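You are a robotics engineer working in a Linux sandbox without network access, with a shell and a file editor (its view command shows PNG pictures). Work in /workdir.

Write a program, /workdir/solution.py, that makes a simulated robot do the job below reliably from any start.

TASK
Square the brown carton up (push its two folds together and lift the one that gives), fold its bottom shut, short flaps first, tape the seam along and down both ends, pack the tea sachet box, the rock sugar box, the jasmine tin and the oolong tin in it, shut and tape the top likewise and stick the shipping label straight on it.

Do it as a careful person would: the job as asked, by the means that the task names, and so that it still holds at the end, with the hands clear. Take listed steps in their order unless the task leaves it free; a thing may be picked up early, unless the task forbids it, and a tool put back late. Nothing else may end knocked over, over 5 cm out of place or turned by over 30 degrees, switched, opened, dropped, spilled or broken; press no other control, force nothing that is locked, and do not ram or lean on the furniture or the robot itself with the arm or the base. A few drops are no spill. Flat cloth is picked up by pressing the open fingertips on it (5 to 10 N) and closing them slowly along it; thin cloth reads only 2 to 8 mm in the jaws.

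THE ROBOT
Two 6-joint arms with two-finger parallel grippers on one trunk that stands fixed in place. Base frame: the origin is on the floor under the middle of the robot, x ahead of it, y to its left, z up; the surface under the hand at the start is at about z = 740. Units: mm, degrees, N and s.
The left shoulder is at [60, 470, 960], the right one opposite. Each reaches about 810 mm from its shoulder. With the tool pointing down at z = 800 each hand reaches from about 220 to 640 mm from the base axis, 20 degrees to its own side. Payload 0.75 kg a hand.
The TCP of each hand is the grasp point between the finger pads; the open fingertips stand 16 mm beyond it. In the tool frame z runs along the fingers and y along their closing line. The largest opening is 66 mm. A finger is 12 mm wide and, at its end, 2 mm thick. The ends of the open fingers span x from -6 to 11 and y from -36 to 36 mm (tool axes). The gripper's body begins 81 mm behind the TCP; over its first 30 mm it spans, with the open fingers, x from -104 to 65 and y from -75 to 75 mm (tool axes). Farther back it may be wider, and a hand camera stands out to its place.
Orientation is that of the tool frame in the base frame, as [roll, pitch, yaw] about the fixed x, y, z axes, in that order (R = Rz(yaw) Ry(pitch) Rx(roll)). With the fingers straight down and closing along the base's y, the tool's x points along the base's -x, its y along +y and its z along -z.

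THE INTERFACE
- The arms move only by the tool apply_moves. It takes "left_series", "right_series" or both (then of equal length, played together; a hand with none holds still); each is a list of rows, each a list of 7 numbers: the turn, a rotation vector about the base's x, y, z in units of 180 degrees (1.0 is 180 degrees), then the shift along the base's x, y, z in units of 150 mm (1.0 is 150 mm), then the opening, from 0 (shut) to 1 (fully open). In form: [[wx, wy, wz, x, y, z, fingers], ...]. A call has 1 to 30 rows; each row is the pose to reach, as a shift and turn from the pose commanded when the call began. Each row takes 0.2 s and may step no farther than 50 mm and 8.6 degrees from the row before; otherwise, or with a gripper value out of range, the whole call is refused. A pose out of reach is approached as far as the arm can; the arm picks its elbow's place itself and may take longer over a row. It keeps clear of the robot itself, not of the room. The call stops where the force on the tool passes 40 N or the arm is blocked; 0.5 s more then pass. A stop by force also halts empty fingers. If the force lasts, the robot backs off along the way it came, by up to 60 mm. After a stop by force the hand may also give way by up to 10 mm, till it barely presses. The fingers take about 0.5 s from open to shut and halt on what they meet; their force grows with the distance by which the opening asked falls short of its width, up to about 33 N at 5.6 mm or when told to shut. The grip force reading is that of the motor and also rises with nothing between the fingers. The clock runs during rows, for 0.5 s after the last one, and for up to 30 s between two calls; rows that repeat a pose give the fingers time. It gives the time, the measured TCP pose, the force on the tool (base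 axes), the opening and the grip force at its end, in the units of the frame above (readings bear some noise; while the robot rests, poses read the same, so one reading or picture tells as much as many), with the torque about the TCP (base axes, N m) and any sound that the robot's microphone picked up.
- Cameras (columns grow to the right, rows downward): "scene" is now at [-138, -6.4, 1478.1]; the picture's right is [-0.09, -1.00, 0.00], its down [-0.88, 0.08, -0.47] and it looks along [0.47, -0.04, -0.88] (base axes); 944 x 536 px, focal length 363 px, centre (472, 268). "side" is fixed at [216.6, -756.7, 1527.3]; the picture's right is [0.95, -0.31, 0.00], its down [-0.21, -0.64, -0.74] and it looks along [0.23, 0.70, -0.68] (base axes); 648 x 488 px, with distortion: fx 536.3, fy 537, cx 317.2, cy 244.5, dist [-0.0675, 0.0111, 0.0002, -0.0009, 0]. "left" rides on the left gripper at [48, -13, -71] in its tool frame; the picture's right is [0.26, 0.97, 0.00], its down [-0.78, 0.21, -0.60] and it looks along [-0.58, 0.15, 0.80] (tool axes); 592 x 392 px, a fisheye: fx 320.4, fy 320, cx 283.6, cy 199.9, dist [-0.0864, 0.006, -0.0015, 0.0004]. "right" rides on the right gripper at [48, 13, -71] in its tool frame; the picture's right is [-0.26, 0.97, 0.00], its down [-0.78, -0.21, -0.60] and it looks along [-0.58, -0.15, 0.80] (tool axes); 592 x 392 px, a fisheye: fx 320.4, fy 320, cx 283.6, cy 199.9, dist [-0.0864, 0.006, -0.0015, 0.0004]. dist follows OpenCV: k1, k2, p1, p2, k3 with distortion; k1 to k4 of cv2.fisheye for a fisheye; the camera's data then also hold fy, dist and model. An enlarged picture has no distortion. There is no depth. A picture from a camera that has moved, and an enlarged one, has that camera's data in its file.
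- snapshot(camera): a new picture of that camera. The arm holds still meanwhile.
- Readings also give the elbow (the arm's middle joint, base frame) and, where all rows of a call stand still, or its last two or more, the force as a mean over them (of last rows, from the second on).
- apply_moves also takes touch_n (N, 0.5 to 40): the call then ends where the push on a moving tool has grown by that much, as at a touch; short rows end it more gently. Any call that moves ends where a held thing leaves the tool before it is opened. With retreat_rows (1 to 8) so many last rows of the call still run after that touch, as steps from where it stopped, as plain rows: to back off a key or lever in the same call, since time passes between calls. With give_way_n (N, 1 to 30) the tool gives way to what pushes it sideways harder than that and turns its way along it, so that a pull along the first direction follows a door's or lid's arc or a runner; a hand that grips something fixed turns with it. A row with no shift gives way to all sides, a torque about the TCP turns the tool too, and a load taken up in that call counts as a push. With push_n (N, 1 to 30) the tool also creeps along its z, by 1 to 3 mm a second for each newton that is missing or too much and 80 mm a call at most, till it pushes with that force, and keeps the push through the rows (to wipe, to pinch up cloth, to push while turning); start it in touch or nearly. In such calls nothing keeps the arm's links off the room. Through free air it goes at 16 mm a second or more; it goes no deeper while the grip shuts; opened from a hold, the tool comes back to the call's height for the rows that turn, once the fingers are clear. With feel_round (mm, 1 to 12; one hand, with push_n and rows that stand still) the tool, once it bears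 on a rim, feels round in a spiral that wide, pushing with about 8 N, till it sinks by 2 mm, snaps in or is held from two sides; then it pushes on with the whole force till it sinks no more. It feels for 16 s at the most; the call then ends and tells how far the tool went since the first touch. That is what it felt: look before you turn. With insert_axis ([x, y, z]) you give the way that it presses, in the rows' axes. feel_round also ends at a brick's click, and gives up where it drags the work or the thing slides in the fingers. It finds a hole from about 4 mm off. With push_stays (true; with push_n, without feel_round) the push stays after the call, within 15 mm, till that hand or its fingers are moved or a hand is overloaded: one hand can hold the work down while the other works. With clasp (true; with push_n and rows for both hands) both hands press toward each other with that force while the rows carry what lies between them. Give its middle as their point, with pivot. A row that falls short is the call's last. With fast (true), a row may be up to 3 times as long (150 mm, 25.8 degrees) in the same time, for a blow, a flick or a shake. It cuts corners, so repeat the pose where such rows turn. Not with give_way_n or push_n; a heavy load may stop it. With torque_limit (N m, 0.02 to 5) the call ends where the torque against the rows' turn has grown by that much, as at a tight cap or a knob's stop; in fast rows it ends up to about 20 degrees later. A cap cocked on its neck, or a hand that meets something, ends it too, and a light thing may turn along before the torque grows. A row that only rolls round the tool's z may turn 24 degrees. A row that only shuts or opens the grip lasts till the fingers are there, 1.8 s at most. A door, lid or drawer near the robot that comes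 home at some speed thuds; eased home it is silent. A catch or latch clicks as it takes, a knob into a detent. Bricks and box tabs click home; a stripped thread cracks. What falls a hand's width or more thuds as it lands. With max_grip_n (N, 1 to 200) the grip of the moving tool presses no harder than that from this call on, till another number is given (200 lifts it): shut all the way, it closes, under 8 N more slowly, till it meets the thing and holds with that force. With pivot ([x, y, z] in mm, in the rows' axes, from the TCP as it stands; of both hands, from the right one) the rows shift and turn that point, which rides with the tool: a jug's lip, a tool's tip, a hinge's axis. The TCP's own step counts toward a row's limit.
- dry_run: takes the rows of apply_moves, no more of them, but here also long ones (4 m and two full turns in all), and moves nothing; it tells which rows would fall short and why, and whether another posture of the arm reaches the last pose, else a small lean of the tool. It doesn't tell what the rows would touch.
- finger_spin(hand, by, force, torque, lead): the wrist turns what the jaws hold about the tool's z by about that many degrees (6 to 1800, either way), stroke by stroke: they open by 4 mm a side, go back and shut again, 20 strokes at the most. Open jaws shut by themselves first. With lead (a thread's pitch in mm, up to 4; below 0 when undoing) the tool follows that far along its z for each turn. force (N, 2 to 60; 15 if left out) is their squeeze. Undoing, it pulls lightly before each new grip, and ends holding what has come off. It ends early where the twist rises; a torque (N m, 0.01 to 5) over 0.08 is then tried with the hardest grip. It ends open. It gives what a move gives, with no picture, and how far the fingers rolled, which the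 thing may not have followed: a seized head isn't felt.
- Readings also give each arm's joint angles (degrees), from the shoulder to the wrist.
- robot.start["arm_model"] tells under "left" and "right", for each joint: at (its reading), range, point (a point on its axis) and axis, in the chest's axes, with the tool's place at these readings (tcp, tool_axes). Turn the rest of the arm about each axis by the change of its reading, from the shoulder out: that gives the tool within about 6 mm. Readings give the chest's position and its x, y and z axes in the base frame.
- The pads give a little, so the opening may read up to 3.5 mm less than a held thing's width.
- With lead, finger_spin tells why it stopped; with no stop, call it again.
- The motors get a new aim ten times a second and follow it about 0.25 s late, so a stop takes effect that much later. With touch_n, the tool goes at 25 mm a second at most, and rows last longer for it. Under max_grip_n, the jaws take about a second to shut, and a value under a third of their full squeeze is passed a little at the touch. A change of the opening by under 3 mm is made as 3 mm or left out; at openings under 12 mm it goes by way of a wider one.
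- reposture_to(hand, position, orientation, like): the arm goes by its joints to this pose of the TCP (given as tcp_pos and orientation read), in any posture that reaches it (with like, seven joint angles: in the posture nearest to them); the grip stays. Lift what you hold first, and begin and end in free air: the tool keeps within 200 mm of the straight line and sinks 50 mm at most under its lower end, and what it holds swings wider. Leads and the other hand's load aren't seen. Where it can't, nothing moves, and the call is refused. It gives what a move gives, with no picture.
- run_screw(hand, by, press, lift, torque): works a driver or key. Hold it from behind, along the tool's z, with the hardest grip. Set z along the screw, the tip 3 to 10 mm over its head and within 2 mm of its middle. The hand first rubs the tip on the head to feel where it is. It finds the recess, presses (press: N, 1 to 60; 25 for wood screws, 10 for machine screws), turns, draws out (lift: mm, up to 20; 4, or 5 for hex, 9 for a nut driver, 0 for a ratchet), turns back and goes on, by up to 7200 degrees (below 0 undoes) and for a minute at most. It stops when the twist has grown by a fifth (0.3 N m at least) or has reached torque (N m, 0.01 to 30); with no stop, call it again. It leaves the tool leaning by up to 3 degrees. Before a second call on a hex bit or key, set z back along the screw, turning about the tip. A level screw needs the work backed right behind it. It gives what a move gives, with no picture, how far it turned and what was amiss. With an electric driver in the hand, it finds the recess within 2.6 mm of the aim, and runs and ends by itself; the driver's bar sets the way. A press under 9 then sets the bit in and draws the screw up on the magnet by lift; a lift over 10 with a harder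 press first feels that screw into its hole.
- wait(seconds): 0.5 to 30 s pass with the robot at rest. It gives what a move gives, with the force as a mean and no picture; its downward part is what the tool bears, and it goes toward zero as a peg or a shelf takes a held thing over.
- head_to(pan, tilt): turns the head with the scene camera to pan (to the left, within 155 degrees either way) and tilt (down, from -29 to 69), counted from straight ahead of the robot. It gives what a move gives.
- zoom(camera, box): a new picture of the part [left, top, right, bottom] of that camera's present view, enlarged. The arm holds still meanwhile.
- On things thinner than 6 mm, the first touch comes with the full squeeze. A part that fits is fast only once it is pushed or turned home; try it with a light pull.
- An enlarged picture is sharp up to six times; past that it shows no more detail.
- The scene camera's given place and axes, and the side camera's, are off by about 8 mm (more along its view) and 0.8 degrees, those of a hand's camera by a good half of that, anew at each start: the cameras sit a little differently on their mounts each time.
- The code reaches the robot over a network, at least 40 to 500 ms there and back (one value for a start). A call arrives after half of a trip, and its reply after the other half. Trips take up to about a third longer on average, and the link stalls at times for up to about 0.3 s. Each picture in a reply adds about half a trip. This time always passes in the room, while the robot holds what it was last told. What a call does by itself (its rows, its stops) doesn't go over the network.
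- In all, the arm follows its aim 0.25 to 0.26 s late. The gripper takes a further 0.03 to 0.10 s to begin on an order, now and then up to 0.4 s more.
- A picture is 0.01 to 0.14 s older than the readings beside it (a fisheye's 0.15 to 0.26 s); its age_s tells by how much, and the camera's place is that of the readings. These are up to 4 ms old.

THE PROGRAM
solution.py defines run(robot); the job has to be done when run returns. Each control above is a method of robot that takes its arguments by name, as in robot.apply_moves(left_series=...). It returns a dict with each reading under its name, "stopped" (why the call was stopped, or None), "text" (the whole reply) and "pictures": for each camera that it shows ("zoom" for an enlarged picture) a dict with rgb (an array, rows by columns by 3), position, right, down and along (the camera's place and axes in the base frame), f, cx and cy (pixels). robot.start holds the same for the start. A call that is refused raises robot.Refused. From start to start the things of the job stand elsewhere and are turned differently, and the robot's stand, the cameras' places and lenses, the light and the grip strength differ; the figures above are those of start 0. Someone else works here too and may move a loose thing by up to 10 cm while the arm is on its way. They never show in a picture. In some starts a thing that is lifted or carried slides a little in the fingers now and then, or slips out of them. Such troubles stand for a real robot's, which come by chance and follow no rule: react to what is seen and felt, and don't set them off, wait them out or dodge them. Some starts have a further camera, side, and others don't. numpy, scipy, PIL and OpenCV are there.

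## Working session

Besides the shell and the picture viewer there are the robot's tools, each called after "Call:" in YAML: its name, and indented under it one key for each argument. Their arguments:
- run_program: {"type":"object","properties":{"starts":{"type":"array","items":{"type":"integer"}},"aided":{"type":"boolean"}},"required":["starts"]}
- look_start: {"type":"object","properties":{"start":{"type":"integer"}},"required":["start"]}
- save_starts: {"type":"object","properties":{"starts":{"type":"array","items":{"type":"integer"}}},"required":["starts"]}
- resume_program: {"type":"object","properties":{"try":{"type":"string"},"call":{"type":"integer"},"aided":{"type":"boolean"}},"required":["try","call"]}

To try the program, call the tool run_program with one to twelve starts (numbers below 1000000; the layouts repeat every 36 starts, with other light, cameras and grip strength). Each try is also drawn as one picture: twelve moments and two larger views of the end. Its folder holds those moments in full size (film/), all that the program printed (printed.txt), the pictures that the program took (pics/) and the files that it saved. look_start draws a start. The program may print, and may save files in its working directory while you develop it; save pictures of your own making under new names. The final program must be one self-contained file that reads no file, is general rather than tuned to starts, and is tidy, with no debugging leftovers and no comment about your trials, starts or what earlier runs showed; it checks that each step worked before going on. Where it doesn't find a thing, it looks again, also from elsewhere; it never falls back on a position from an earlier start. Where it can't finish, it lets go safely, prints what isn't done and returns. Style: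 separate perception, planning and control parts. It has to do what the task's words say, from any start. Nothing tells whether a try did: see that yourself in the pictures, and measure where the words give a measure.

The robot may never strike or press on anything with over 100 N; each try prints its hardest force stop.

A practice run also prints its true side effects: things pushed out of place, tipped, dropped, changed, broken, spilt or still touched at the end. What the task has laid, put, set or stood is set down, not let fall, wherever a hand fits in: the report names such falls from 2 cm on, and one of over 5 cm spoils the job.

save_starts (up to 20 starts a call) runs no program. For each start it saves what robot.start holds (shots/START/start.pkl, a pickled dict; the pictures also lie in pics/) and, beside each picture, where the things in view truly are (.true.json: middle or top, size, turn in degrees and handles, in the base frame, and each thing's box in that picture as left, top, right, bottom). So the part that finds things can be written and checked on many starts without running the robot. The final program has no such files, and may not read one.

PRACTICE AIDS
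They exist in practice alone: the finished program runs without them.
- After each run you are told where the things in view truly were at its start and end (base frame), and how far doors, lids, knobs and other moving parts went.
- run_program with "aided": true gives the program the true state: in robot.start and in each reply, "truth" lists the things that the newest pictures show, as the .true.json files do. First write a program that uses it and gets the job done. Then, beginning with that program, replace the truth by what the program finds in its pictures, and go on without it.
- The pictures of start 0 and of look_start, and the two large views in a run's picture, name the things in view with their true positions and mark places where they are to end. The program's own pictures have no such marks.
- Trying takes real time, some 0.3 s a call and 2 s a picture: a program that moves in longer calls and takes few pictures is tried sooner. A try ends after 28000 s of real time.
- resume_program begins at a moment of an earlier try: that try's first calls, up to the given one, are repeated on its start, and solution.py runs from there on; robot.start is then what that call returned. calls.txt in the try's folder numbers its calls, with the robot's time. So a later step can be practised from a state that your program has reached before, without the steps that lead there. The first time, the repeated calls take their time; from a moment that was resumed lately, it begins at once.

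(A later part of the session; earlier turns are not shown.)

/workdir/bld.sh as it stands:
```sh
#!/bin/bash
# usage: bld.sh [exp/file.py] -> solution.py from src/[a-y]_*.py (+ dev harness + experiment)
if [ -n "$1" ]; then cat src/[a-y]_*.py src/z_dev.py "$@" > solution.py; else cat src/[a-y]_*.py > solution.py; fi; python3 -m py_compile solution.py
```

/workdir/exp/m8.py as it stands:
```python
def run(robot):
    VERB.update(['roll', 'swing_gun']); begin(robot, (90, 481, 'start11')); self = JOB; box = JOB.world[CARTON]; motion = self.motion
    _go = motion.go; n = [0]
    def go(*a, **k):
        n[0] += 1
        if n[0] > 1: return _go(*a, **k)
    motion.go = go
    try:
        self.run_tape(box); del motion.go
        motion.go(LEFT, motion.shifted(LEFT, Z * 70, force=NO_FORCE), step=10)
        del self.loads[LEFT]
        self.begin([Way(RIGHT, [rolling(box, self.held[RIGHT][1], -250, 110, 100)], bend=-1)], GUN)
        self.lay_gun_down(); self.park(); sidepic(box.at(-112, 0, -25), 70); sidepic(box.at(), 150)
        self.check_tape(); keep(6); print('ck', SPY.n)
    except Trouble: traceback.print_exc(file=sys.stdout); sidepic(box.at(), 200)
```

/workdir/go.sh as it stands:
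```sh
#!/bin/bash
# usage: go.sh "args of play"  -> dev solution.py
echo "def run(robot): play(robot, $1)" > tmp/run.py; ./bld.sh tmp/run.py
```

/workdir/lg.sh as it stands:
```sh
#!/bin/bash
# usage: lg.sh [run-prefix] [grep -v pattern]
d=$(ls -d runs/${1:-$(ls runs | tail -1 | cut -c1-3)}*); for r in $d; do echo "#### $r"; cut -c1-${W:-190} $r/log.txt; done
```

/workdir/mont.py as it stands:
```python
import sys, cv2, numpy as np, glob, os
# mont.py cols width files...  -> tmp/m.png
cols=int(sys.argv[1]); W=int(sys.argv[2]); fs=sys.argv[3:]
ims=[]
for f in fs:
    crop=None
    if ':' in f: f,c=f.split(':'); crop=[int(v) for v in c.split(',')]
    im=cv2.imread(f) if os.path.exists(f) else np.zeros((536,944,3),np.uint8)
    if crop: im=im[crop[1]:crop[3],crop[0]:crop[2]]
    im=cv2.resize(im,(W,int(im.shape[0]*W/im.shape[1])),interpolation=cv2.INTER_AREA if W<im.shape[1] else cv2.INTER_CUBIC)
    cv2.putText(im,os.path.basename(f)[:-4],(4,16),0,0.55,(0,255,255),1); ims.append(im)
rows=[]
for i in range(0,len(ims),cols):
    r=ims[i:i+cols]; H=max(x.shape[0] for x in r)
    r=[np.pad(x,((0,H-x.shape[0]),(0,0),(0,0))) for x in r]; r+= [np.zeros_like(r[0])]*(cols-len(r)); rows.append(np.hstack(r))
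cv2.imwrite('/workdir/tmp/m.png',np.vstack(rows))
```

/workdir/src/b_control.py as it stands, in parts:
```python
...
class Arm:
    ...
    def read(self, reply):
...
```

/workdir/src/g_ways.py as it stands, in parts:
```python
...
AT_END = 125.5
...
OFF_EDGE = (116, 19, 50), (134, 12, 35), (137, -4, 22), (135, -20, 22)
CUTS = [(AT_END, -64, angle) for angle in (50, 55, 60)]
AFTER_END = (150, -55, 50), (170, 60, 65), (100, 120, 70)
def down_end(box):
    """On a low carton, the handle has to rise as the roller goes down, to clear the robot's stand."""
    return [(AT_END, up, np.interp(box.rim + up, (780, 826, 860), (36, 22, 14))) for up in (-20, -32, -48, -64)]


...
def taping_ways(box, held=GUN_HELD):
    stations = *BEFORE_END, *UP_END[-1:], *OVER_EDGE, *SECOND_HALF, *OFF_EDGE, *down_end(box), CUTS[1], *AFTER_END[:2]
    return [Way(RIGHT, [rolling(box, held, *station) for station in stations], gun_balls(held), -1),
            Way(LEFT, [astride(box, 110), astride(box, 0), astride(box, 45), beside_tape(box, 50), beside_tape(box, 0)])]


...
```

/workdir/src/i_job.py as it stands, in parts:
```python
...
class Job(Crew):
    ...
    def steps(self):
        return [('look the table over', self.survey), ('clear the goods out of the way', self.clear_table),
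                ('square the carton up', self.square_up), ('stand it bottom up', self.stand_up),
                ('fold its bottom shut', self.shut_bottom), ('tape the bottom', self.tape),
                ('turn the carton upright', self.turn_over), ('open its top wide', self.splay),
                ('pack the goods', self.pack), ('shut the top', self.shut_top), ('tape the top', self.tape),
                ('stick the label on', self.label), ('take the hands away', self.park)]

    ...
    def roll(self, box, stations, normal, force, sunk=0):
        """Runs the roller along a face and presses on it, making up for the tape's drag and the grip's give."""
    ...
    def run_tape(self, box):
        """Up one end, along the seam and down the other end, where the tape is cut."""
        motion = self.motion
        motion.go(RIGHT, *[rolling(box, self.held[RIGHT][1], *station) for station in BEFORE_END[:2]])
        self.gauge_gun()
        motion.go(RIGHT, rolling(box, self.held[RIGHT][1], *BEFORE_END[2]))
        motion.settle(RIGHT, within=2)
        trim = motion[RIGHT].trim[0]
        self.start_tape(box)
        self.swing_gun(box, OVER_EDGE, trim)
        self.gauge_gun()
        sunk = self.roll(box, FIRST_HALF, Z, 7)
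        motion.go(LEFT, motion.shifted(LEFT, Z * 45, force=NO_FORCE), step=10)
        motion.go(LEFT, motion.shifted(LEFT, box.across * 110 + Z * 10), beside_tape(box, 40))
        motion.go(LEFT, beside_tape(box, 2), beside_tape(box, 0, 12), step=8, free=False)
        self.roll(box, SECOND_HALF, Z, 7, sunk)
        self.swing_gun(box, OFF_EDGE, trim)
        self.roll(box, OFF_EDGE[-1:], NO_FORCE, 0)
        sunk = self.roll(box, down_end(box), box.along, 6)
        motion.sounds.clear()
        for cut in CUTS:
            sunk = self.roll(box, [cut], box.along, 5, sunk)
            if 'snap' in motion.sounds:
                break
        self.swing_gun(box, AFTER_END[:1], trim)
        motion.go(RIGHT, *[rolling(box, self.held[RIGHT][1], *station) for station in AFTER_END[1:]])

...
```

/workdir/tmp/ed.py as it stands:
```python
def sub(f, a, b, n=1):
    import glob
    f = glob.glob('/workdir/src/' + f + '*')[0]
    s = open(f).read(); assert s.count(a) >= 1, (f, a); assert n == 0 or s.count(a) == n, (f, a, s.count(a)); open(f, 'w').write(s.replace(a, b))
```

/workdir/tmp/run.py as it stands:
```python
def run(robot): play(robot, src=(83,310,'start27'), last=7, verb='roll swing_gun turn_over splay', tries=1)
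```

```bash
cd /workdir && ./lg.sh; d=$(ls -d runs/* | tail -1); python3 mont.py 3 520 $d/side*.png $d/tape*.png
```

```text
#### runs/092_start11
  [484] gauge p(-5,-1,2) turn(-3,-2,-0) 0.75/850 true roller err(2,-0,-2) turn(-0,1,0)
  [486] roll at(-126,1,-58) miss(0,-1,3) ff4 F(-8,3,-6) w21.8 TRUE (-126,0,-63) g139 ax -0,-0
  [487] roll at(-124,-2,-50) miss(-2,2,4) ff4 F(-4,1,-8) w22.0 TRUE (-126,0,-59) g137 ax -1,-0
~  [488] roll at(-124,1,-32) miss(-1,-1,0) ff4 F(-4,1,-7) w22.0 TRUE (-127,2,-41) g137 ax -1,0
~  [489] roll at(-124,1,-18) miss(-0,-1,-0) ff4 F(-5,1,-8) w22.0 TRUE (-126,3,-26) g138 ax -1,-0
  [490] roll at(-123,1,-5) miss(-0,-1,-0) ff4 F(-5,0,-9) w22.0 TRUE (-126,3,-13) g138 ax -1,-0
~  [492] swin at(-101,-3,22) miss(-1,3,0) ff0 F(-1,5,-4) w21.8 TRUE (-104,4,15) g91 ax -1,0
  [495] gauge p(-1,-1,-1) turn(-1,-2,-0) 0.72/660 true roller err(2,-4,6) turn(-3,-1,-1)
~  [496] roll at(-102,-5,13) miss(0,5,-1) ff7 F(-1,0,6) w21.8 TRUE (-105,1,11) g91 ax 1,0
  [497] roll at(-91,-3,13) miss(1,3,0) ff7 F(-2,1,5) w21.8 TRUE (-93,3,11) g91 ax -1,-0
~  [498] roll at(-65,0,13) miss(-0,-0,-0) ff7 F(-1,1,4) w21.8 TRUE (-65,2,12) g91 ax 2,-1
~  [499] roll at(-39,1,12) miss(-1,-1,0) ff7 F(-2,3,4) w21.8 TRUE (-40,3,12) g91 ax 2,-1
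~  [503] roll at(-19,1,12) miss(4,-1,0) ff7 F(-1,-5,4) w21.8 TRUE (-22,5,11) g70 ax 2,-2
~  [504] roll at(13,2,12) miss(2,-2,0) ff7 F(-2,-4,3) w21.8 TRUE (12,7,11) g70 ax 1,-1
~  [505] roll at(50,-0,12) miss(-0,0,0) ff7 F(-1,-4,3) w21.8 TRUE (50,4,11) g70 ax 1,-1
~  [506] roll at(79,-1,12) miss(1,1,0) ff7 F(-2,-2,3) w21.8 TRUE (78,3,11) g70 ax 1,-1
~  [507] roll at(99,2,12) miss(1,-2,0) ff7 F(-3,-3,4) w21.8 TRUE (97,5,11) g64 ax 0,-1
  [509] swin at(135,2,-18) miss(-0,-2,-2) ff0 F(0,0,-2) w21.8 TRUE (135,5,-20) g24 ax 1,-1
  [510] roll at(135,2,-18) miss(-0,-2,-2) ff0 F(0,-0,-3) w21.8 TRUE (134,6,-21) g24 ax 1,-1
~  [511] roll at(125,-0,-20) miss(0,0,-0) ff6 F(2,-3,-2) w21.8 TRUE (126,2,-26) g18 ax 0,-1
  [512] roll at(125,1,-31) miss(0,-1,-1) ff6 F(5,0,-1) w21.8 TRUE (126,4,-38) g18 ax 0,0
~  [513] roll at(123,-1,-51) miss(2,1,3) ff6 F(3,-3,-2) w22.0 TRUE (126,-3,-60) g19 ax -2,0
  [514] roll at(122,1,-59) miss(1,-1,-5) ff6 F(7,-1,0) w22.0 TRUE (126,-0,-69) g20 ax -2,-0
  [515] roll at(121,3,-61) miss(1,-3,-3) ff5 F(8,4,-3) w22.9 TRUE (139,3,-71) g57 ax -1,-0
  [516] roll at(125,0,-58) miss(-3,-0,-6) ff5 F(11,4,-2) w22.9 TRUE (143,1,-67) g62 ax 1,-0
  [517] roll at(129,1,-56) miss(-5,-0,-8) ff5 F(10,2,0) w22.9 TRUE (148,-0,-63) g68 ax 1,0
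  [518] roll at(130,0,-59) miss(-3,-0,-5) ff5 F(6,-3,4) w22.9 TRUE (151,-0,-66) g67 ax -1,1
  [519] swin at(151,-5,-52) miss(-1,5,-3) ff0 F(-2,-4,-4) w22.9 TRUE (169,-6,-62) g58 ax 0,-1
   !! [520] heard: snap
  [532] gauge p(-1,-0,5) turn(-3,-7,0) 0.51/425 true roller err(3,-2,2) turn(-0,0,-0)
  [557] see carton (352,15,145,90,90,89,91,-3,917) 0.80/2570 n1 err(-1,0) y-0.5 LBF:93 LW:89
  [558] tape end 0: True length 222, across (-2,-1,0)
  [564] tape end 1: True length 64, across (4,3,3,2)
  [564] tape end -1: True length 58, across (-8,-3,-3,-3)
ck 564
```

View /workdir/tmp/m.png

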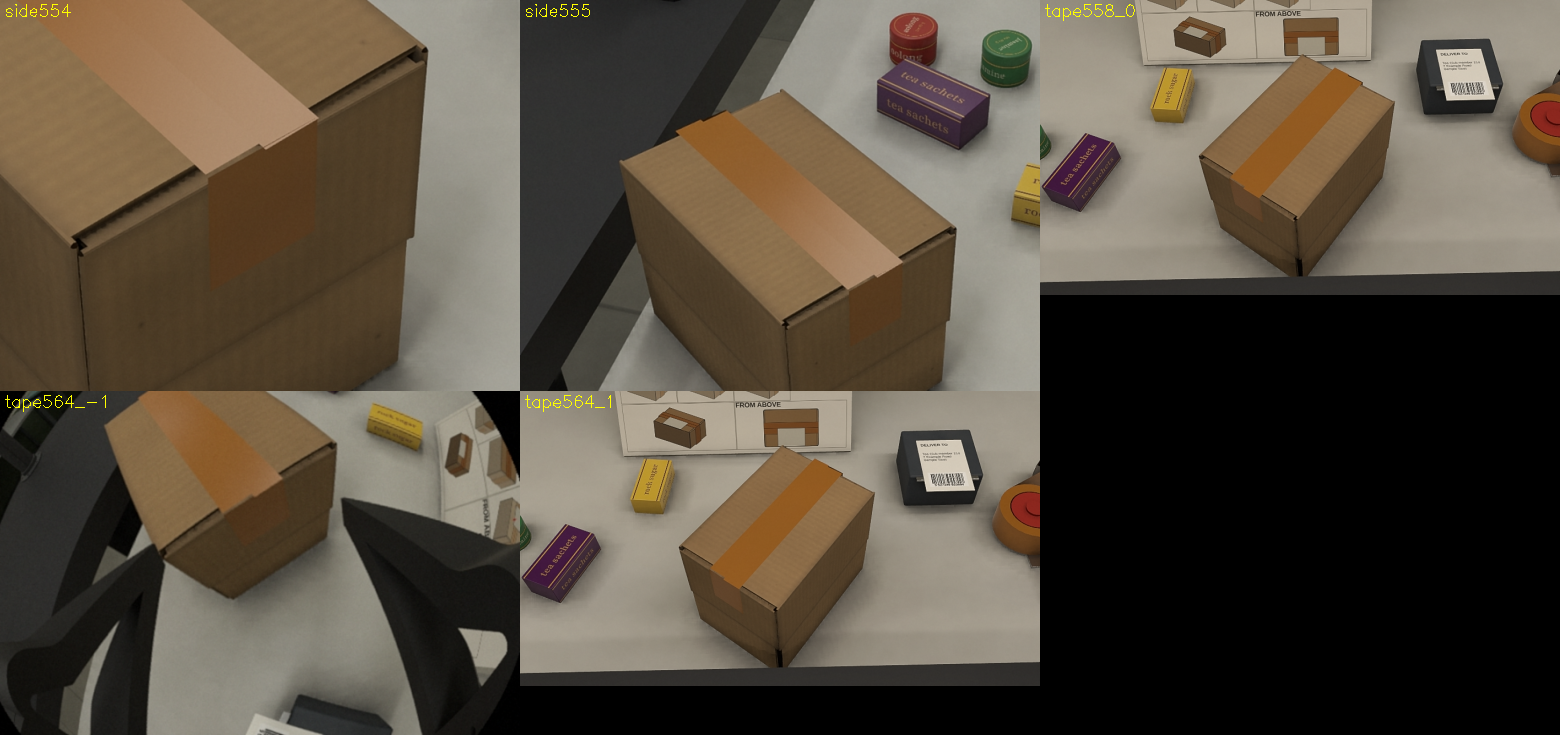

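```bash
cd /workdir && grep -l "snap" runs/0[6-8]*/log.txt; grep -B7 -A1 snap runs/083_start27/log.txt | cut -c1-170 | tail -24; ls runs/092_start11/pics | tr '\n' ' '
```

```text
runs/060_start31/log.txt
runs/064_start31/log.txt
runs/067_start31/log.txt
runs/068_start31/log.txt
runs/075_start31/log.txt
runs/082_start27/log.txt
runs/083_start27/log.txt
runs/086_start27/log.txt
runs/088_start27/log.txt
runs/089_start27/log.txt
  [391] roll | r p(135,200,1020) miss(1,3,7) r2 F(2,-8,-3) w21.8
  [392] roll | r p(134,201,1025) miss(0,1,1) r2 F(3,-8,-5) w21.8
  [393] roll | r p(135,202,1009) miss(1,1,1) r2 F(0,1,-3) w21.8
  [394] roll | r p(152,198,1009) miss(-10,3,0) r2 F(-4,10,-4) w22.8
~  [395] roll | r p(153,193,998) miss(-11,8,-3) r1 F(-2,2,-2) w23.3
~  [396] roll | r p(153,192,981) miss(-10,10,-2) r2 F(-3,4,-1) w23.5
  [397] roll | r p(153,192,962) miss(-10,10,1) r1 F(-3,3,-1) w23.5
   !! [402] heard: snap
  [416] gauge p(6,1,-5) turn(-0,4,0) 0.74/720 true roller err(-1,1,-5) turn(-1,-0,-0)
540_right.json 540_right.png 541_zoom.json 541_zoom.png 551_right.json 551_right.png 552_zoom.json 552_zoom.png 589_right.json 589_right.png 590_zoom.json 590_zoom.png 604_right.json 604_right.png 605_zoom.json 605_zoom.png 612_side.json 612_side.png 613_zoom.json 613_zoom.png 614_zoom.json 614_zoom.png 616_zoom.json 616_zoom.png 617_zoom.json 617_zoom.png 623_right.json 623_right.png 
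```

```bash
cd /workdir && cat src/c_camera.py | sed -n 1,60p; grep -n "def pictures" -A14 src/*.py; grep -n "def enlarged" -A14 src/*.py
```

```text
# ======================================================================================
# Perception: pictures and the cameras' calibration
# ======================================================================================

class View:
    """A picture with the place and axes (right, down, along) of its camera."""

    def __init__(self, picture):
        self.rgb = np.ascontiguousarray(picture['rgb'])
        self.position = vec(*picture['position'])
        u, _, v = np.linalg.svd(np.column_stack([picture['right'], picture['down'], picture['along']]))
        self.axes = u @ v
        self.focal = vec(picture['f'], picture.get('fy') or picture['f'])
        self.centre = vec(picture['cx'], picture['cy']) - 0.5
        self.fisheye = vec(*picture['dist']) if picture.get('model') == 'fisheye' else None
        self.size = vec(*self.rgb.shape[1::-1])

    def stretch(self, angle):
        return 1 + sum(k * angle ** (2 * i + 2) for i, k in enumerate(self.fisheye))

    def project(self, points):
        """The pixels of these points; for a point behind the camera, one far outside of the picture."""
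        local = (np.asarray(points) - self.position) @ self.axes
        across, ahead = local[..., :2], local[..., 2:]
        if self.fisheye is None:
            return self.centre + self.focal * across / np.maximum(ahead, 1e-2)
        radius = np.linalg.norm(across, axis=-1, keepdims=True) + 1e-9
        angle = np.arctan2(radius, ahead)
        return self.centre + self.focal * across / radius * angle * self.stretch(np.minimum(angle, 1.4))

    def bearings(self, pixels):
        """The directions of these pixels in the camera's own axes."""
        across = (np.asarray(pixels, float) - self.centre) / self.focal
        radius = np.linalg.norm(across, axis=-1, keepdims=True) + 1e-9
        angle = np.arctan(radius)
        if self.fisheye is not None:
            for _ in range(8):
                angle = radius / self.stretch(angle)
        return np.concatenate([across / radius * np.sin(angle), np.cos(angle)], axis=-1)

    def on_level(self, pixels, z):
        """Where the rays of these pixels meet the level z."""
        rays = self.bearings(pixels) @ self.axes.T
        return self.position + rays * (z - self.position[2]) / np.minimum(rays[..., 2:], -1e-3)

    def shows(self, pixels, border=2):
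        return ((pixels >= border) & (pixels <= self.size - 1 - border)).all(axis=-1)


# A picture as it came, the hand that carried its camera (None for the head), and that arm's joint readings.
Shot = namedtuple('Shot', 'view hand q')


def landmarks(view):
    """Bearings and descriptors of distinctive spots, leaving out the dark parts of the robot."""
    grey = cv2.cvtColor(view.rgb, cv2.COLOR_RGB2GRAY)
    dark = cv2.morphologyEx((view.rgb.max(axis=2) < 0.4 * np.percentile(grey, 90)).astype(np.uint8),
                            cv2.MORPH_OPEN, np.ones((5, 5)))
src/e_seek.py:189:    def pictures(self, point, half, hands=()):
src/e_seek.py-190-        return [self.picture(shot) for shot in (*map(self.shot, hands), self.enlarged(point, half))]
src/e_seek.py-191-
src/e_seek.py-192-
src/e_seek.py-193-class World(dict):
src/e_seek.py-194-    """Where the things that lie about were last seen, by their names."""
src/e_seek.py-195-
src/e_seek.py-196-    def __init__(self, things, table=None):
src/e_seek.py-197-        super().__init__(things)
src/e_seek.py-198-        self.table = table
src/e_seek.py-199-
src/e_seek.py-200-    def parts(self, name):
src/e_seek.py-201-        if name == CARTON:
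src/e_seek.py-202-            return self[name].blocks()
src/e_seek.py-203-        return placed(self[name], {GUN: GUN_PARTS, FEEDER: FEEDER_PARTS}[name]) if name in (GUN, FEEDER) else [self[name]]
src/e_seek.py:172:    def enlarged(self, point, half):
src/e_seek.py-173-        """The head camera's picture of what lies within half of the point."""
src/e_seek.py-174-        view = self.calibration.corrected(self.overview)
src/e_seek.py-175-        middle, radius = view.project(point), view.focal * half / np.linalg.norm(point - view.position)
src/e_seek.py-176-        box = np.r_[np.clip(middle - radius, 0, view.size - 20), np.clip(middle + radius, 20, view.size)]
src/e_seek.py-177-        reply = self.motion.call('zoom', camera='scene', box=box.astype(int).tolist())
src/e_seek.py-178-        return Shot(View(reply['pictures']['zoom']), None, None)
src/e_seek.py-179-
src/e_seek.py-180-    def balance(self):
src/e_seek.py-181-        """Takes each camera's white from how the table looked to it."""
src/e_seek.py-182-        for hand in (None, *HANDS):
src/e_seek.py-183-            colours = [table_colour(self.calibration.corrected(shot)) for shot in self.calibration.shots if shot.hand == hand]
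src/e_seek.py-184-            self.whites[hand] = np.median([colour for colour in colours if colour is not None], axis=0)
src/e_seek.py-185-
src/e_seek.py-186-    def picture(self, shot):
```

```bash
cd /workdir && grep -B8 snap runs/068_start31/log.txt | cut -c1-200 | tail -9; grep -B3 snap runs/075_start31/log.txt | cut -c1-200 | tail -9; grep -n "roll " runs/083_start27/log.txt | tail -8 | cut -c1-120; python3 - <<'EOF'
import json, numpy as np, cv2
from PIL import Image
for n in ('604_right','605_zoom'):
    im=Image.open(f'runs/092_start11/pics/{n}.png'); print(im.size)
EOF
python3 mont.py 2 700 runs/092_start11/pics/605_zoom.png runs/092_start11/pics/590_zoom.png
```

```text
[208] 129 0 15  roller (130,-0,-7) axis t-1 z2 F (-4,-3,-3) held (59,-17,4) (-1,5,-1) LF (1,1,22)  
   !! [209] heard: rip
[209] 125 -3 10  roller (124,-6,-10) axis t2 z1 F (1,-3,-2) held (60,-17,4) (-0,4,-1) LF (2,-1,21)  
[210] (125.5, -20, 10) roller (125,-5,-26) axis t2 z1 F (5,0,-2) held (60,-16,3) (-0,4,-2) LF (1,1,22)  
[211] (125.5, -40, 10) roller (125,-5,-45) axis t2 z1 F (3,-0,-3) held (59,-16,3) (-0,4,-2) LF (1,1,22)  
   !! [212] heard: rip
[212] (125.5, -55, 10) roller (125,-5,-62) axis t2 z1 F (1,-3,-2) held (59,-16,3) (-0,4,-2) LF (2,0,21)  
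[214] (125.5, -55, 35) roller (126,-5,-64) axis t2 z2 F (8,5,-6) held (60,-16,2) (1,4,-2) LF (0,-0,22)  
   !! [215] heard: snap
[480] -106 18 90  roller (-111,32,16) axis t4 z-7 F (0,4,-5) held (58,-19,5) (-1,10,1) LF (-2,5,25)  
   !! [481] heard: snap, rip
--
[496] (125.5, -20, 20) roller (123,6,-14) axis t0 z-1 F (9,1,1) held (57,-17,8) (-0,9,-1) LF (1,1,20)  
   !! [497] heard: rip
[497] (125.5, -40, 27) roller (125,5,-45) axis t1 z0 F (9,5,-6) held (57,-17,8) (-0,9,-1) LF (0,2,22)  
   !! [498] heard: snap, rip
[498] (125.5, -55, 33) roller (126,5,-60) axis t1 z0 F (10,4,-6) held (57,-16,7) (-0,9,-1) LF (0,2,21)  
   !! [500] heard: snap
42:  [390] roll | r p(158,179,1076) miss(-1,0,-1) r2 F(0,1,-3) w21.8
43:  [391] roll | r p(135,200,1020) miss(1,3,7) r2 F(2,-8,-3) w21.8
44:  [392] roll | r p(134,201,1025) miss(0,1,1) r2 F(3,-8,-5) w21.8
45:  [393] roll | r p(135,202,1009) miss(1,1,1) r2 F(0,1,-3) w21.8
46:  [394] roll | r p(152,198,1009) miss(-10,3,0) r2 F(-4,10,-4) w22.8
47:~  [395] roll | r p(153,193,998) miss(-11,8,-3) r1 F(-2,2,-2) w23.3
48:~  [396] roll | r p(153,192,981) miss(-10,10,-2) r2 F(-3,4,-1) w23.5
49:  [397] roll | r p(153,192,962) miss(-10,10,1) r1 F(-3,3,-1) w23.5
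(592, 392)
(944, 536)
```

View /workdir/tmp/m.png

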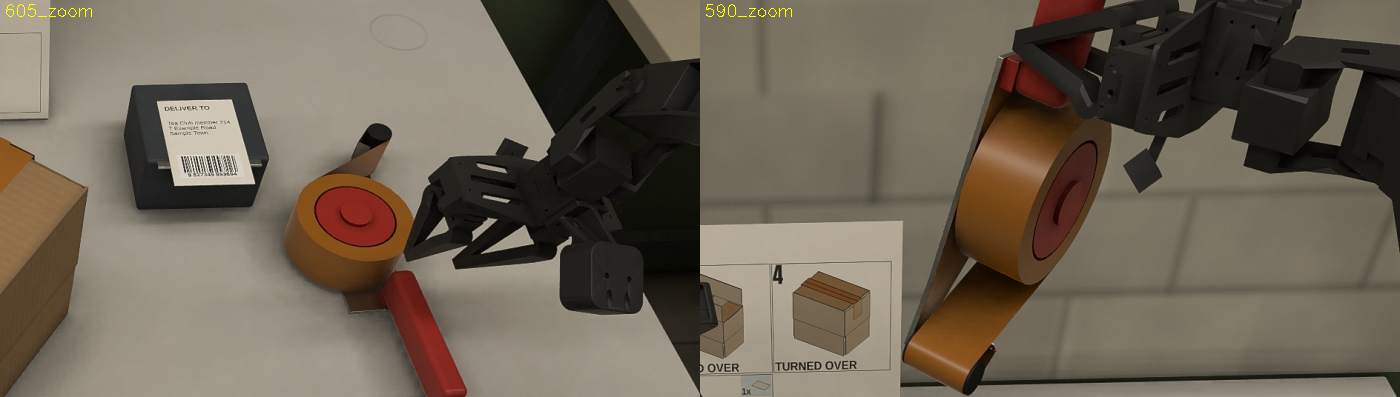

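```bash
cd /workdir && python3 - <<'EOF'
exec(open('tmp/ed.py').read())
sub('g', "CUTS = [(AT_END, -64, angle) for angle in (50, 55, 60)]", "CUTS = [(AT_END, -50, angle) for angle in (30, 36, 42, 48, 54, 60)]")
sub('g', "for up in (-20, -32, -48, -64)]", "for up in (-16, -26, -38, -50)]")
sub('g', "CUTS[1], *AFTER_END", "CUTS[-2], *AFTER_END")
EOF
sed -i "s/VERB.update(\['roll', 'swing_gun'\]); //; s/    _go = motion.go; n = \[0\]/    _go = motion.go; n = [0]; _de = down_end; globals()['down_end'] = lambda b: (VERB.update(['roll', 'swing_gun']), _de(b))[1]/" exp/m8.py; ./bld.sh exp/m8.py
```

```text
(no output)
```

Call:
resume_program:
  try: "090_start11"
  call: 481
  aided: true

```text
start 11: the program ran to its end; ended at 1438 s after 83 calls; force stops 0; side effects: none; picture: runs/093_start11/film.png
truly, at the start (base frame, mm): brown carton middle [380.0, 95.0, 742.0], turned -90.0 degrees; tea sachet box middle [389.0, 343.0, 761.0], turned 67.0 degrees; brown carton inside top [335.0, 95.0, 818.0], turned -90.0 degrees; rock sugar box middle [549.0, 137.0, 758.0], turned -98.0 degrees; jasmine tin middle [456.0, 461.0, 761.0], turned -125.0 degrees; oolong tin middle [347.0, 469.0, 761.0], turned 81.0 degrees; shipping label middle [535.0, -250.0, 815.0], turned -90.0 degrees; brown carton back bottom flap middle [291.0, -55.0, 751.0], turned to 0.0 degrees (shut 90.0, open 0.0); brown carton right bottom flap middle [295.0, -90.0, 744.0], turned to -0.0 degrees (shut 90.0, open 0.0); brown carton back wall middle [380.0, -55.0, 751.0], turned to 178.0 degrees (shut 90.0, open 0.0); brown carton front bottom flap middle [291.0, 95.0, 742.0], turned to 0.0 degrees (shut 90.0, open 0.0); brown carton left bottom flap middle [295.0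, 130.0, 748.0], turned to 0.0 degrees (shut 90.0, open 0.0); brown carton right wall middle [380.0, -90.0, 744.0], turned to 2.0 degrees (shut 90.0, open 0.0); brown carton left wall middle [380.0, 130.0, 748.0], turned to 2.0 degrees (shut 90.0, open 0.0); brown carton back top flap middle [469.0, -55.0, 751.0], turned to 0.0 degrees (shut 90.0, open 0.0); brown carton right top flap middle [465.0, -90.0, 744.0], turned to -0.0 degrees (shut 90.0, open 0.0)
truly, at the end (base frame, mm): brown carton middle [298.0, -45.0, 866.0], turned -36.0 degrees; tea sachet box middle [394.0, 360.0, 761.0], turned -23.0 degrees; brown carton inside top [344.0, 17.0, 911.0], turned -36.0 degrees; rock sugar box middle [554.0, 240.0, 758.0], turned -6.0 degrees; jasmine tin middle [456.0, 461.0, 761.0], turned -125.0 degrees; oolong tin middle [347.0, 469.0, 761.0], turned 81.0 degrees; shipping label middle [535.0, -250.0, 815.0], turned -90.0 degrees; brown carton right bottom flap middle [405.0, -27.0, 909.0], turned to 96.1 degrees (shut 90.0, open 0.0); brown carton right wall middle [436.0, -50.0, 866.0], turned to 88.6 degrees (shut 90.0, open 0.0); brown carton front bottom flap middle [321.0, -14.0, 917.0], turned to 90.3 degrees (shut 90.0, open 0.0); brown carton back bottom flap middle [370.0, 46.0, 917.0], turned to 90.6 degrees (shut 90.0, open 0.0); brown carton right top flap middle [435.0, -50.0, 782.0], turned to 0.3 degrees (shut 90.0, open 0.0); brown carton back wall middle [392.0, 77.0, 866.0], turned to 91.4 degrees (shut 90.0, open 0.0); label feeder middle [561.0, -250.0, 777.0], turned -90.0 degrees; brown carton left bottom flap middle [285.0, 59.0, 911.0], turned to 93.4 degrees (shut 90.0, open 0.0); brown carton front top flap middle [299.0, -44.0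, 778.0], turned to 1.0 degrees (shut 90.0, open 0.0)
truly, parts that move: brown carton back bottom flap turns from 90 (shut) to 0 (open) degrees: 0 at the start, 0 to 90.6 on the way, 90.6 at the end; brown carton right bottom flap turns from 90 (shut) to 0 (open) degrees: -0 at the start, -0 to 96.5 on the way, 96.1 at the end; brown carton back wall turns from 90 (shut) to 0 (open) degrees: 178 at the start, 91.4 to 178 on the way, 91.4 at the end; brown carton front bottom flap turns from 90 (shut) to 0 (open) degrees: 0 at the start, 0 to 90.5 on the way, 90.3 at the end; brown carton left bottom flap turns from 90 (shut) to 0 (open) degrees: 0 at the start, 0 to 93.5 on the way, 93.4 at the end; brown carton right wall turns from 90 (shut) to 0 (open) degrees: 2 at the start, 2 to 88.6 on the way, 88.6 at the end; brown carton left wall turns from 90 (shut) to 0 (open) degrees: 2 at the start, 2 to 88.6 on the way, 88.6 at the end; brown carton back top flap turns from 90 (shut) to 0 (open) degrees: 0 at the start, 0 to 1.4 on the way, 1.4 at the end
```

```bash
cd /workdir && ./lg.sh
```

```text
#### runs/093_start11
  [484] gauge p(-5,-1,2) turn(-3,-3,-0) 0.75/860 true roller err(2,-0,-2) turn(-0,1,0)
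  [495] gauge p(-0,-1,-1) turn(-1,-2,-0) 0.70/635 true roller err(2,-3,8) turn(1,-1,-1)
~  [511] roll at(125,-1,-18) miss(0,1,2) ff6 F(1,-3,-3) w21.8 TRUE (127,2,-25) g18 ax 0,0
  [512] roll at(125,1,-25) miss(0,-1,-1) ff6 F(5,-2,-2) w21.8 TRUE (128,3,-32) g18 ax 0,0
~  [513] roll at(124,-0,-38) miss(1,0,-0) ff6 F(5,-1,-3) w21.8 TRUE (127,1,-46) g18 ax -0,-0
  [514] roll at(124,1,-50) miss(0,-1,0) ff6 F(5,-0,-2) w21.8 TRUE (127,2,-57) g17 ax -0,-0
  [515] roll at(117,0,-54) miss(7,-1,4) ff5 F(7,4,-6) w22.7 TRUE (130,1,-68) g37 ax -2,-1
  [516] roll at(116,1,-53) miss(4,-1,3) ff5 F(8,4,-8) w22.9 TRUE (129,2,-68) g38 ax -2,-1
  [517] roll at(112,0,-51) miss(4,-1,1) ff5 F(8,5,-6) w23.1 TRUE (128,2,-67) g44 ax -2,-0
   !! [518] heard: snap
  [518] roll at(110,0,-50) miss(4,-0,0) ff5 F(7,5,-6) w23.1 TRUE (130,0,-64) g51 ax -2,-1
  [519] swin at(152,-2,-52) miss(-2,2,-3) ff0 F(-4,-5,-3) w23.1 TRUE (172,-2,-63) g58 ax -0,-1
  [532] gauge p(1,0,5) turn(-3,-7,1) 0.51/430 true roller err(3,-3,3) turn(-1,-1,-1)
  [557] see carton (351,16,144,90,90,89,90,-3,917) 0.79/2550 n1 err(-1,-0) y-0.4 LBF:93 LW:89
  [558] tape end 0: True length 222, across (-2,-1,0)
  [564] tape end 1: True length 64, across (5,3,3,1)
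  [564] tape end -1: True length 58, across (-7,-3,-3,-3)
ck 564
```

```bash
cd /workdir && python3 - <<'EOF'
exec(open('tmp/ed.py').read())
sub('g', "CUTS = [(AT_END, -50, angle) for angle in (30, 36, 42, 48, 54, 60)]", "CUTS = [(AT_END, -44, angle) for angle in (34, 42, 48, 54, 60)]")
sub('g', "for up in (-16, -26, -38, -50)]", "for up in (-16, -26, -37, -48)]")
sub('i', "sunk = self.roll(box, [cut], box.along, 5, sunk)", "sunk = self.roll(box, [cut], box.along, 4, sunk)")
EOF
./go.sh "src=(93,564,'start11'), tries=2"
```

```text
(no output)
```

Call:
resume_program:
  try: "093_start11"
  call: 564
  aided: true

```text
start 11: the program ran to its end; ended at 1488 s after 22 calls; force stops 0; side effects: none; picture: runs/094_start11/film.png
truly, at the start (base frame, mm): brown carton middle [380.0, 95.0, 742.0], turned -90.0 degrees; tea sachet box middle [389.0, 343.0, 761.0], turned 67.0 degrees; brown carton inside top [335.0, 95.0, 818.0], turned -90.0 degrees; rock sugar box middle [549.0, 137.0, 758.0], turned -98.0 degrees; jasmine tin middle [456.0, 461.0, 761.0], turned -125.0 degrees; oolong tin middle [347.0, 469.0, 761.0], turned 81.0 degrees; shipping label middle [535.0, -250.0, 815.0], turned -90.0 degrees; brown carton back bottom flap middle [291.0, -55.0, 751.0], turned to 0.0 degrees (shut 90.0, open 0.0); brown carton right bottom flap middle [295.0, -90.0, 744.0], turned to -0.0 degrees (shut 90.0, open 0.0); brown carton back wall middle [380.0, -55.0, 751.0], turned to 178.0 degrees (shut 90.0, open 0.0); brown carton front bottom flap middle [291.0, 95.0, 742.0], turned to 0.0 degrees (shut 90.0, open 0.0); brown carton left bottom flap middle [295.0, 130.0, 748.0], turned to 0.0 degrees (shut 90.0, open 0.0); brown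 carton right wall middle [380.0, -90.0, 744.0], turned to 2.0 degrees (shut 90.0, open 0.0); brown carton left wall middle [380.0, 130.0, 748.0], turned to 2.0 degrees (shut 90.0, open 0.0); brown carton back top flap middle [469.0, -55.0, 751.0], turned to 0.0 degrees (shut 90.0, open 0.0); brown carton right top flap middle [465.0, -90.0, 744.0], turned to -0.0 degrees (shut 90.0, open 0.0)
truly, at the end (base frame, mm): brown carton middle [298.0, -45.0, 866.0], turned -36.0 degrees; tea sachet box middle [394.0, 360.0, 761.0], turned -23.0 degrees; brown carton inside top [344.0, 17.0, 911.0], turned -36.0 degrees; rock sugar box middle [554.0, 240.0, 758.0], turned -6.0 degrees; jasmine tin middle [456.0, 461.0, 761.0], turned -125.0 degrees; oolong tin middle [347.0, 469.0, 761.0], turned 81.0 degrees; shipping label middle [535.0, -250.0, 815.0], turned -90.0 degrees; red tape gun middle [415.0, -396.0, 769.0], turned 2.0 degrees
truly, parts that move: brown carton back bottom flap turns from 90 (shut) to 0 (open) degrees: 0 at the start, 0 to 90.6 on the way, 90.6 at the end; brown carton right bottom flap turns from 90 (shut) to 0 (open) degrees: -0 at the start, -0 to 96.5 on the way, 96.1 at the end; brown carton back wall turns from 90 (shut) to 0 (open) degrees: 178 at the start, 91.4 to 178 on the way, 91.4 at the end; brown carton front bottom flap turns from 90 (shut) to 0 (open) degrees: 0 at the start, 0 to 90.5 on the way, 90.3 at the end; brown carton left bottom flap turns from 90 (shut) to 0 (open) degrees: 0 at the start, 0 to 93.5 on the way, 93.4 at the end; brown carton right wall turns from 90 (shut) to 0 (open) degrees: 2 at the start, 2 to 88.6 on the way, 88.6 at the end; brown carton left wall turns from 90 (shut) to 0 (open) degrees: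 2 at the start, 2 to 88.6 on the way, 88.6 at the end; brown carton back top flap turns from 90 (shut) to 0 (open) degrees: 0 at the start, 0 to 0 on the way, 0 at the end
```

```bash
cd /workdir && ./lg.sh
```

```text
#### runs/094_start11
  [571] see carton (351,16,144,89,89,89,88,-3,917) 0.85/2545 n1 err(-1,-0) y-0.4 LBF:93 LW:89
  [571] TROUBLE there is no room for the arms @ persist:1964 turn_over:2203 bring_box:2155 slide_box:2185 approach:1913
  [571]  | l p(297,470,1057) miss(1,0,0) r1 F(1,0,0) w5.9 | r p(298,-470,1057) miss(0,0,0) r0 F(3,0,2) w65.8
  [582] see carton (351,16,144,88,89,89,87,-3,917) 0.83/2550 n1 err(-2,-0) y-0.3 LBF:93 LW:89
  [582] TROUBLE there is no room for the arms @ persist:1964 turn_over:2203 bring_box:2155 slide_box:2185 approach:1913
  [582]  | l p(297,469,1057) miss(2,1,0) r0 F(2,0,1) w19.8 | r p(299,-471,1056) miss(-1,1,1) r0 F(3,0,2) w65.8
GAVE UP turn the carton upright there is no room for the arms
```

```bash
cd /workdir && cat mock.py src/f_room.py
```

```text
"""kinematic dry run of the job with perfect perception: python3 mock.py starts(comma/all) [-v]"""
import sys, glob, pickle, time, traceback, numpy as np
for f in sorted(glob.glob('/workdir/src/[a-y]_*.py')): exec(compile(open(f).read(), f, 'exec'))
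np.set_printoptions(precision=0, suppress=True, linewidth=200)
V = '-v' in sys.argv
def iv(v): return '(' + ','.join('%.0f' % x for x in v) + ')'
WORLDS = pickle.load(open('/workdir/tmp/worlds.pkl', 'rb'))
class Refused(Exception): pass
class Robot:
    Refused = Refused
    def __init__(s): s.start = pickle.load(open('/workdir/shots/0/start.pkl', 'rb')); s.rows = s.calls = 0
    def __getattr__(s, name):
        def f(**kw):
            s.calls += 1; n = max([len(v) for k, v in kw.items() if k.endswith('_series')] or [0]); assert n <= 30; s.rows += n
            return {'stopped': None, 'text': 'heard: rip, snap'}
        return f
mv = Motion.move; JOB = None
def move(self, ways, step=28, turn=5.5, free=True, **k):
    plans = {h: self[h].plan(g) for h, g in self.cut(ways, step, turn).items()}
    for i in range(0, len(next(iter(plans.values()))), 3):
        B = {h: arm_balls(h, plans[h][i][1] if h in plans else self[h].q, plans[h][i][0].opening if h in plans else self[h].opening, JOB.loads.get(h, NO_BALLS)) for h in HANDS}
        gaps = {'arms': (np.linalg.norm(B[LEFT][:, None, :3] - B[RIGHT][:, :3], axis=2) - B[LEFT][:, 3:] - B[RIGHT][:, 3]).min()}
        A = np.vstack([B[h] for h in plans])
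        for n, parts in (('stand', STAND), ('leaf', JOB.world.parts(LEAFLET)), ('feeder', JOB.world.parts(FEEDER))): gaps[n] = min((p.distance(A[:, :3]) - A[:, 3]).min() for p in parts)
        for n, g in gaps.items():
            if g < 0 and g < JOB.tight.get((JOB.now, n), 0) and (JOB.now, n) != ('label', 'feeder'): JOB.tight[JOB.now, n] = g
    mv(self, ways, step, turn, False, **k)
    for h in ways:
        A = self[h]; A.p, A.R, A.q = A.goal.p, A.goal.R, A.plan_q; A.opening = A.goal.opening or 22
Motion.move = move
Motion.feel = lambda *a, **k: True
class Mock(Job):
    def survey(s):
        w = WORLDS[s.s]; s.park()
        s.world = World({LEAFLET: Block(*w['leaf']) if w['leaf'] else Block(vec(770, 40, 843), frame(vec(-cos(30), 0, sin(30)), Z), vec(145, 250, 60)), GUN: lying(*w['gun'], 769), FEEDER: lying(*w['feeder']), CARTON: Tube(*w['tube'], FLAT),
                         **{n: resting(GOODS[n], np.eye(3), *v) for n, v in w['goods'].items()}}, w['table'])
    def note(s, *a, **k): return True
    def close_pictures(s, *a): return []
    def wide_pictures(s): return []
    def inspect(s, *g, **k):
        if V and g: print('      carton', iv(g[0]))
        return Job.inspect(s, *g[:1], **k)
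    def check_width(s, *a, **k): pass
    def gauge_gun(s): return s.held[RIGHT][1]
    def __getattr__(s, n): raise AttributeError(n)
    def put_down(s, hand, goal):
        n = s.held[hand][0]; Job.put_down(s, hand, goal)
        if V: print('      put', hand, n, iv(s.world[n].p))
for n in dir(Job):
    if n.startswith('verify_'): setattr(Mock, n, lambda *a, **k: None)
for s in range(36) if sys.argv[1] == 'all' else map(int, sys.argv[1].split(',')):
    r = Robot(); JOB = job = Mock(r); job.s = s; job.tight = {}; job.world[FEEDER] = lying(900, 0, 0); t0 = time.time(); res = 'ok'
    for name, step in job.steps():
        job.now = step.__name__; t1 = time.time()
        try: step()
        except Trouble as e:
            tb = [f for f in traceback.extract_tb(e.__traceback__) if 'i_job' in f.filename]
            res = 'FAIL %s: %s @ %s' % (job.now, e, ' '.join('%s:%d' % (f.name, f.lineno) for f in tb)); break
        if V: print('  ', job.now, 'rows', r.rows, 'cpu %.1f' % (time.time() - t1))
    print(s, res, 'calls', r.calls, 'rows', r.rows, 'cpu %.0f' % (time.time() - t0), ' '.join('%s/%s:%.0f' % (*k, g) for k, g in job.tight.items()), flush=True)


# ======================================================================================
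# Planning: free ways through the room
# ======================================================================================

# Balls (x, y, z, radius) that cover a finger, reckoned from its pad, and the rest of the left hand.
FINGER_BALLS = vec((0, 2, 11, 6), (0, 4, 1, 8), (-1, 6, -12, 11), (-2, 10, -30, 16), (-3, 15, -54, 21))
HAND_BALLS = vec(*[(-5, y, -91, 25) for y in (-58, -29, 0, 29, 58)], (-90, 0, -117, 34), (-50, 0, -115, 26),
                 (49, -13, -80, 20), (32, 0, -110, 20), (-6, 0, -135, 36), (-3, 0, -168, 36))
NO_BALLS = np.zeros((0, 4))
JOINT_LEVERS = np.radians([500, 550, 450, 150, 220, 130])
PARKED = vec(0, -25, 112, 0, 90, 0)
MARGIN = 25


def arm_balls(hand, q, opening, load=NO_BALLS):
    """Balls that cover the forearm, the hand and what it holds."""
    points, _, p, R = arm_chain(hand, q)
    finger = FINGER_BALLS + vec(0, opening / 2, 0, 0)
    own = np.vstack([finger, finger * vec(1, -1, 1, 1), HAND_BALLS * vec(1, OUTWARD[hand], 1, 1), load])
    own[:, :3] = p + own[:, :3] @ R.T
    return np.vstack([own, np.column_stack([np.linspace(points[2], points[3], 7), np.full(7, 40)])])


def cover(blocks):
    """Balls that cover these blocks."""
    balls = []
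    for part in blocks:
        cell = np.clip(part.half.min(), 14, 24)
        counts = np.ceil(part.half / cell).astype(int)
        radius = 0.8 * np.linalg.norm(part.half / counts)
        balls += [(*(part.p + part.R @ (((2 * vec(*index) + 1) / counts - 1) * part.half)), radius)
                  for index in np.ndindex(*counts)]
    return vec(*balls)


class Space:
    """Where one arm can be: clear of these blocks and of the other arm's balls."""

    def __init__(self, hand, blocks, other=NO_BALLS, load=NO_BALLS):
        self.hand, self.blocks, self.other, self.load = hand, stacked(blocks), other, load

    def clearance(self, q, opening):
        balls = arm_balls(self.hand, q, opening, self.load)
        apart = np.linalg.norm(balls[:, None, :3] - self.other[:, :3], axis=2) - balls[:, 3:] - self.other[:, 3]
        return min((self.blocks.distance(balls[:, :3]) - balls[:, 3]).min(), apart.min(initial=np.inf))

    def route(self, start, end, opening):
        """Postures that lead from start to end; near these two, the way may be as narrow as it is there."""
        ends = [(q, self.clearance(q, opening) - 2) for q in (start, end)]

        def free(q):
            needed = min(MARGIN, *[gap + 0.1 * np.abs(q - at) @ JOINT_LEVERS for at, gap in ends])
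            return self.clearance(q, opening) >= needed

        def advance(a, b):
            """How far the straight way from a to b is free."""
            for q in np.linspace(a, b, int(np.abs(b - a) @ JOINT_LEVERS / 22) + 2)[1:]:
                if not free(q):
                    break
                a = q
            return a

        def joined(a, b):
            return np.allclose(advance(a, b), b)

        chance = np.random.default_rng(0)
        trees, aim = ([[start]], [[end]]), start
        for turn in range(400):
            reached = []
            for tree in trees:
                branch = min(tree, key=lambda path: np.abs(path[-1] - aim) @ JOINT_LEVERS)
                tip = advance(branch[-1], aim)
                reached.append(branch + [tip])
                if abs(tip[4]) > STRAIGHT_WRIST:
                    tree.append(reached[-1])
            if all(np.allclose(path[-1], aim) for path in reached):
                return shortened(reached[0][:-1] + reached[1][::-1], joined)
            aim = chance.dirichlet((1, 1, 0.6)) @ vec(start, end, PARKED)
            aim = np.clip(aim + chance.normal(size=6) * vec(8, 10, 10, 14, 14, 20) * (1 + turn / 60),
                          JOINT_LOW + 8, np.minimum(JOINT_HIGH - 8, vec(180, 180, 145, 180, 180, 180)))
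            aim[4] = np.copysign(max(abs(aim[4]), STRAIGHT_WRIST + 4), aim[4])
        raise Unreachable(f'no free way for the {self.hand} arm')


def shortened(path, joined):
    short, index = [path[0]], 0
    while index < len(path) - 1:
        index = next(k for k in range(len(path) - 1, index, -1) if k == index + 1 or joined(path[index], path[k]))
        short.append(path[index])
    return short


def tracks(hand, goals):
    """The runs of postures in which the arm can follow these goals, each with the room that its joints keep."""
    first = goals[0]._replace(opening=goals[0].opening or 0)
    fine = [first] + cut({hand: first}, {hand: goals[1:]}, 20, 5)[hand]
    for q in postures(hand, first.p, first.R):
        run = []
        for goal in fine:
            q = next_posture(hand, goal.p, goal.R, q)
            if q is None:
                break
            run.append(q)
        else:
            run = np.array(run)
            room = min((run - JOINT_LOW).min(), (JOINT_HIGH - run).min(), np.abs(run[:, 4]).min() / 2,
                       (run[:, 2].min() - 24) / 2, 150 - run[:, 2].max())
            yield list(zip(run, fine)), room


# Goals that one hand is to follow, the balls of its load, and the side to which its wrist must bend (0 for either).
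Way = namedtuple('Way', 'hand goals load bend', defaults=(NO_BALLS, 0))


def each_hand(*pairs):
    return [Way(hand, [pair[hand] for pair in pairs]) for hand in HANDS]


def rate(way, blocks):
    """How well the arm can follow the way, from 0 (not at all) to 1, and the posture in which to begin."""
    space, best = Space(way.hand, blocks, load=way.load), (0, None)
    for run, room in tracks(way.hand, way.goals):
        if run[0][0][4] * way.bend >= 0 and room > 0:
            gap = min(space.clearance(q, goal.opening) for q, goal in run[::-2])
            score = min(room / 8, (gap + 4) / 16, 1)
            if score > best[0]:
                best = score, run[0][0]
    return best


def choose(options, ways_for, blocks, enough=0.99):
    """The first of the options whose ways are good enough, else the best one."""
    best, chosen = 0, None
    for option in options:
        worst = 1
        for way in ways_for(option):
            worst = min(worst, rate(way, blocks)[0])
            if worst <= best:
                break
        if worst > best:
            best, chosen = worst, option
        if best >= enough:
            break
    if not best:
        raise Unreachable('there is no room for the arms')
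    return chosen
```

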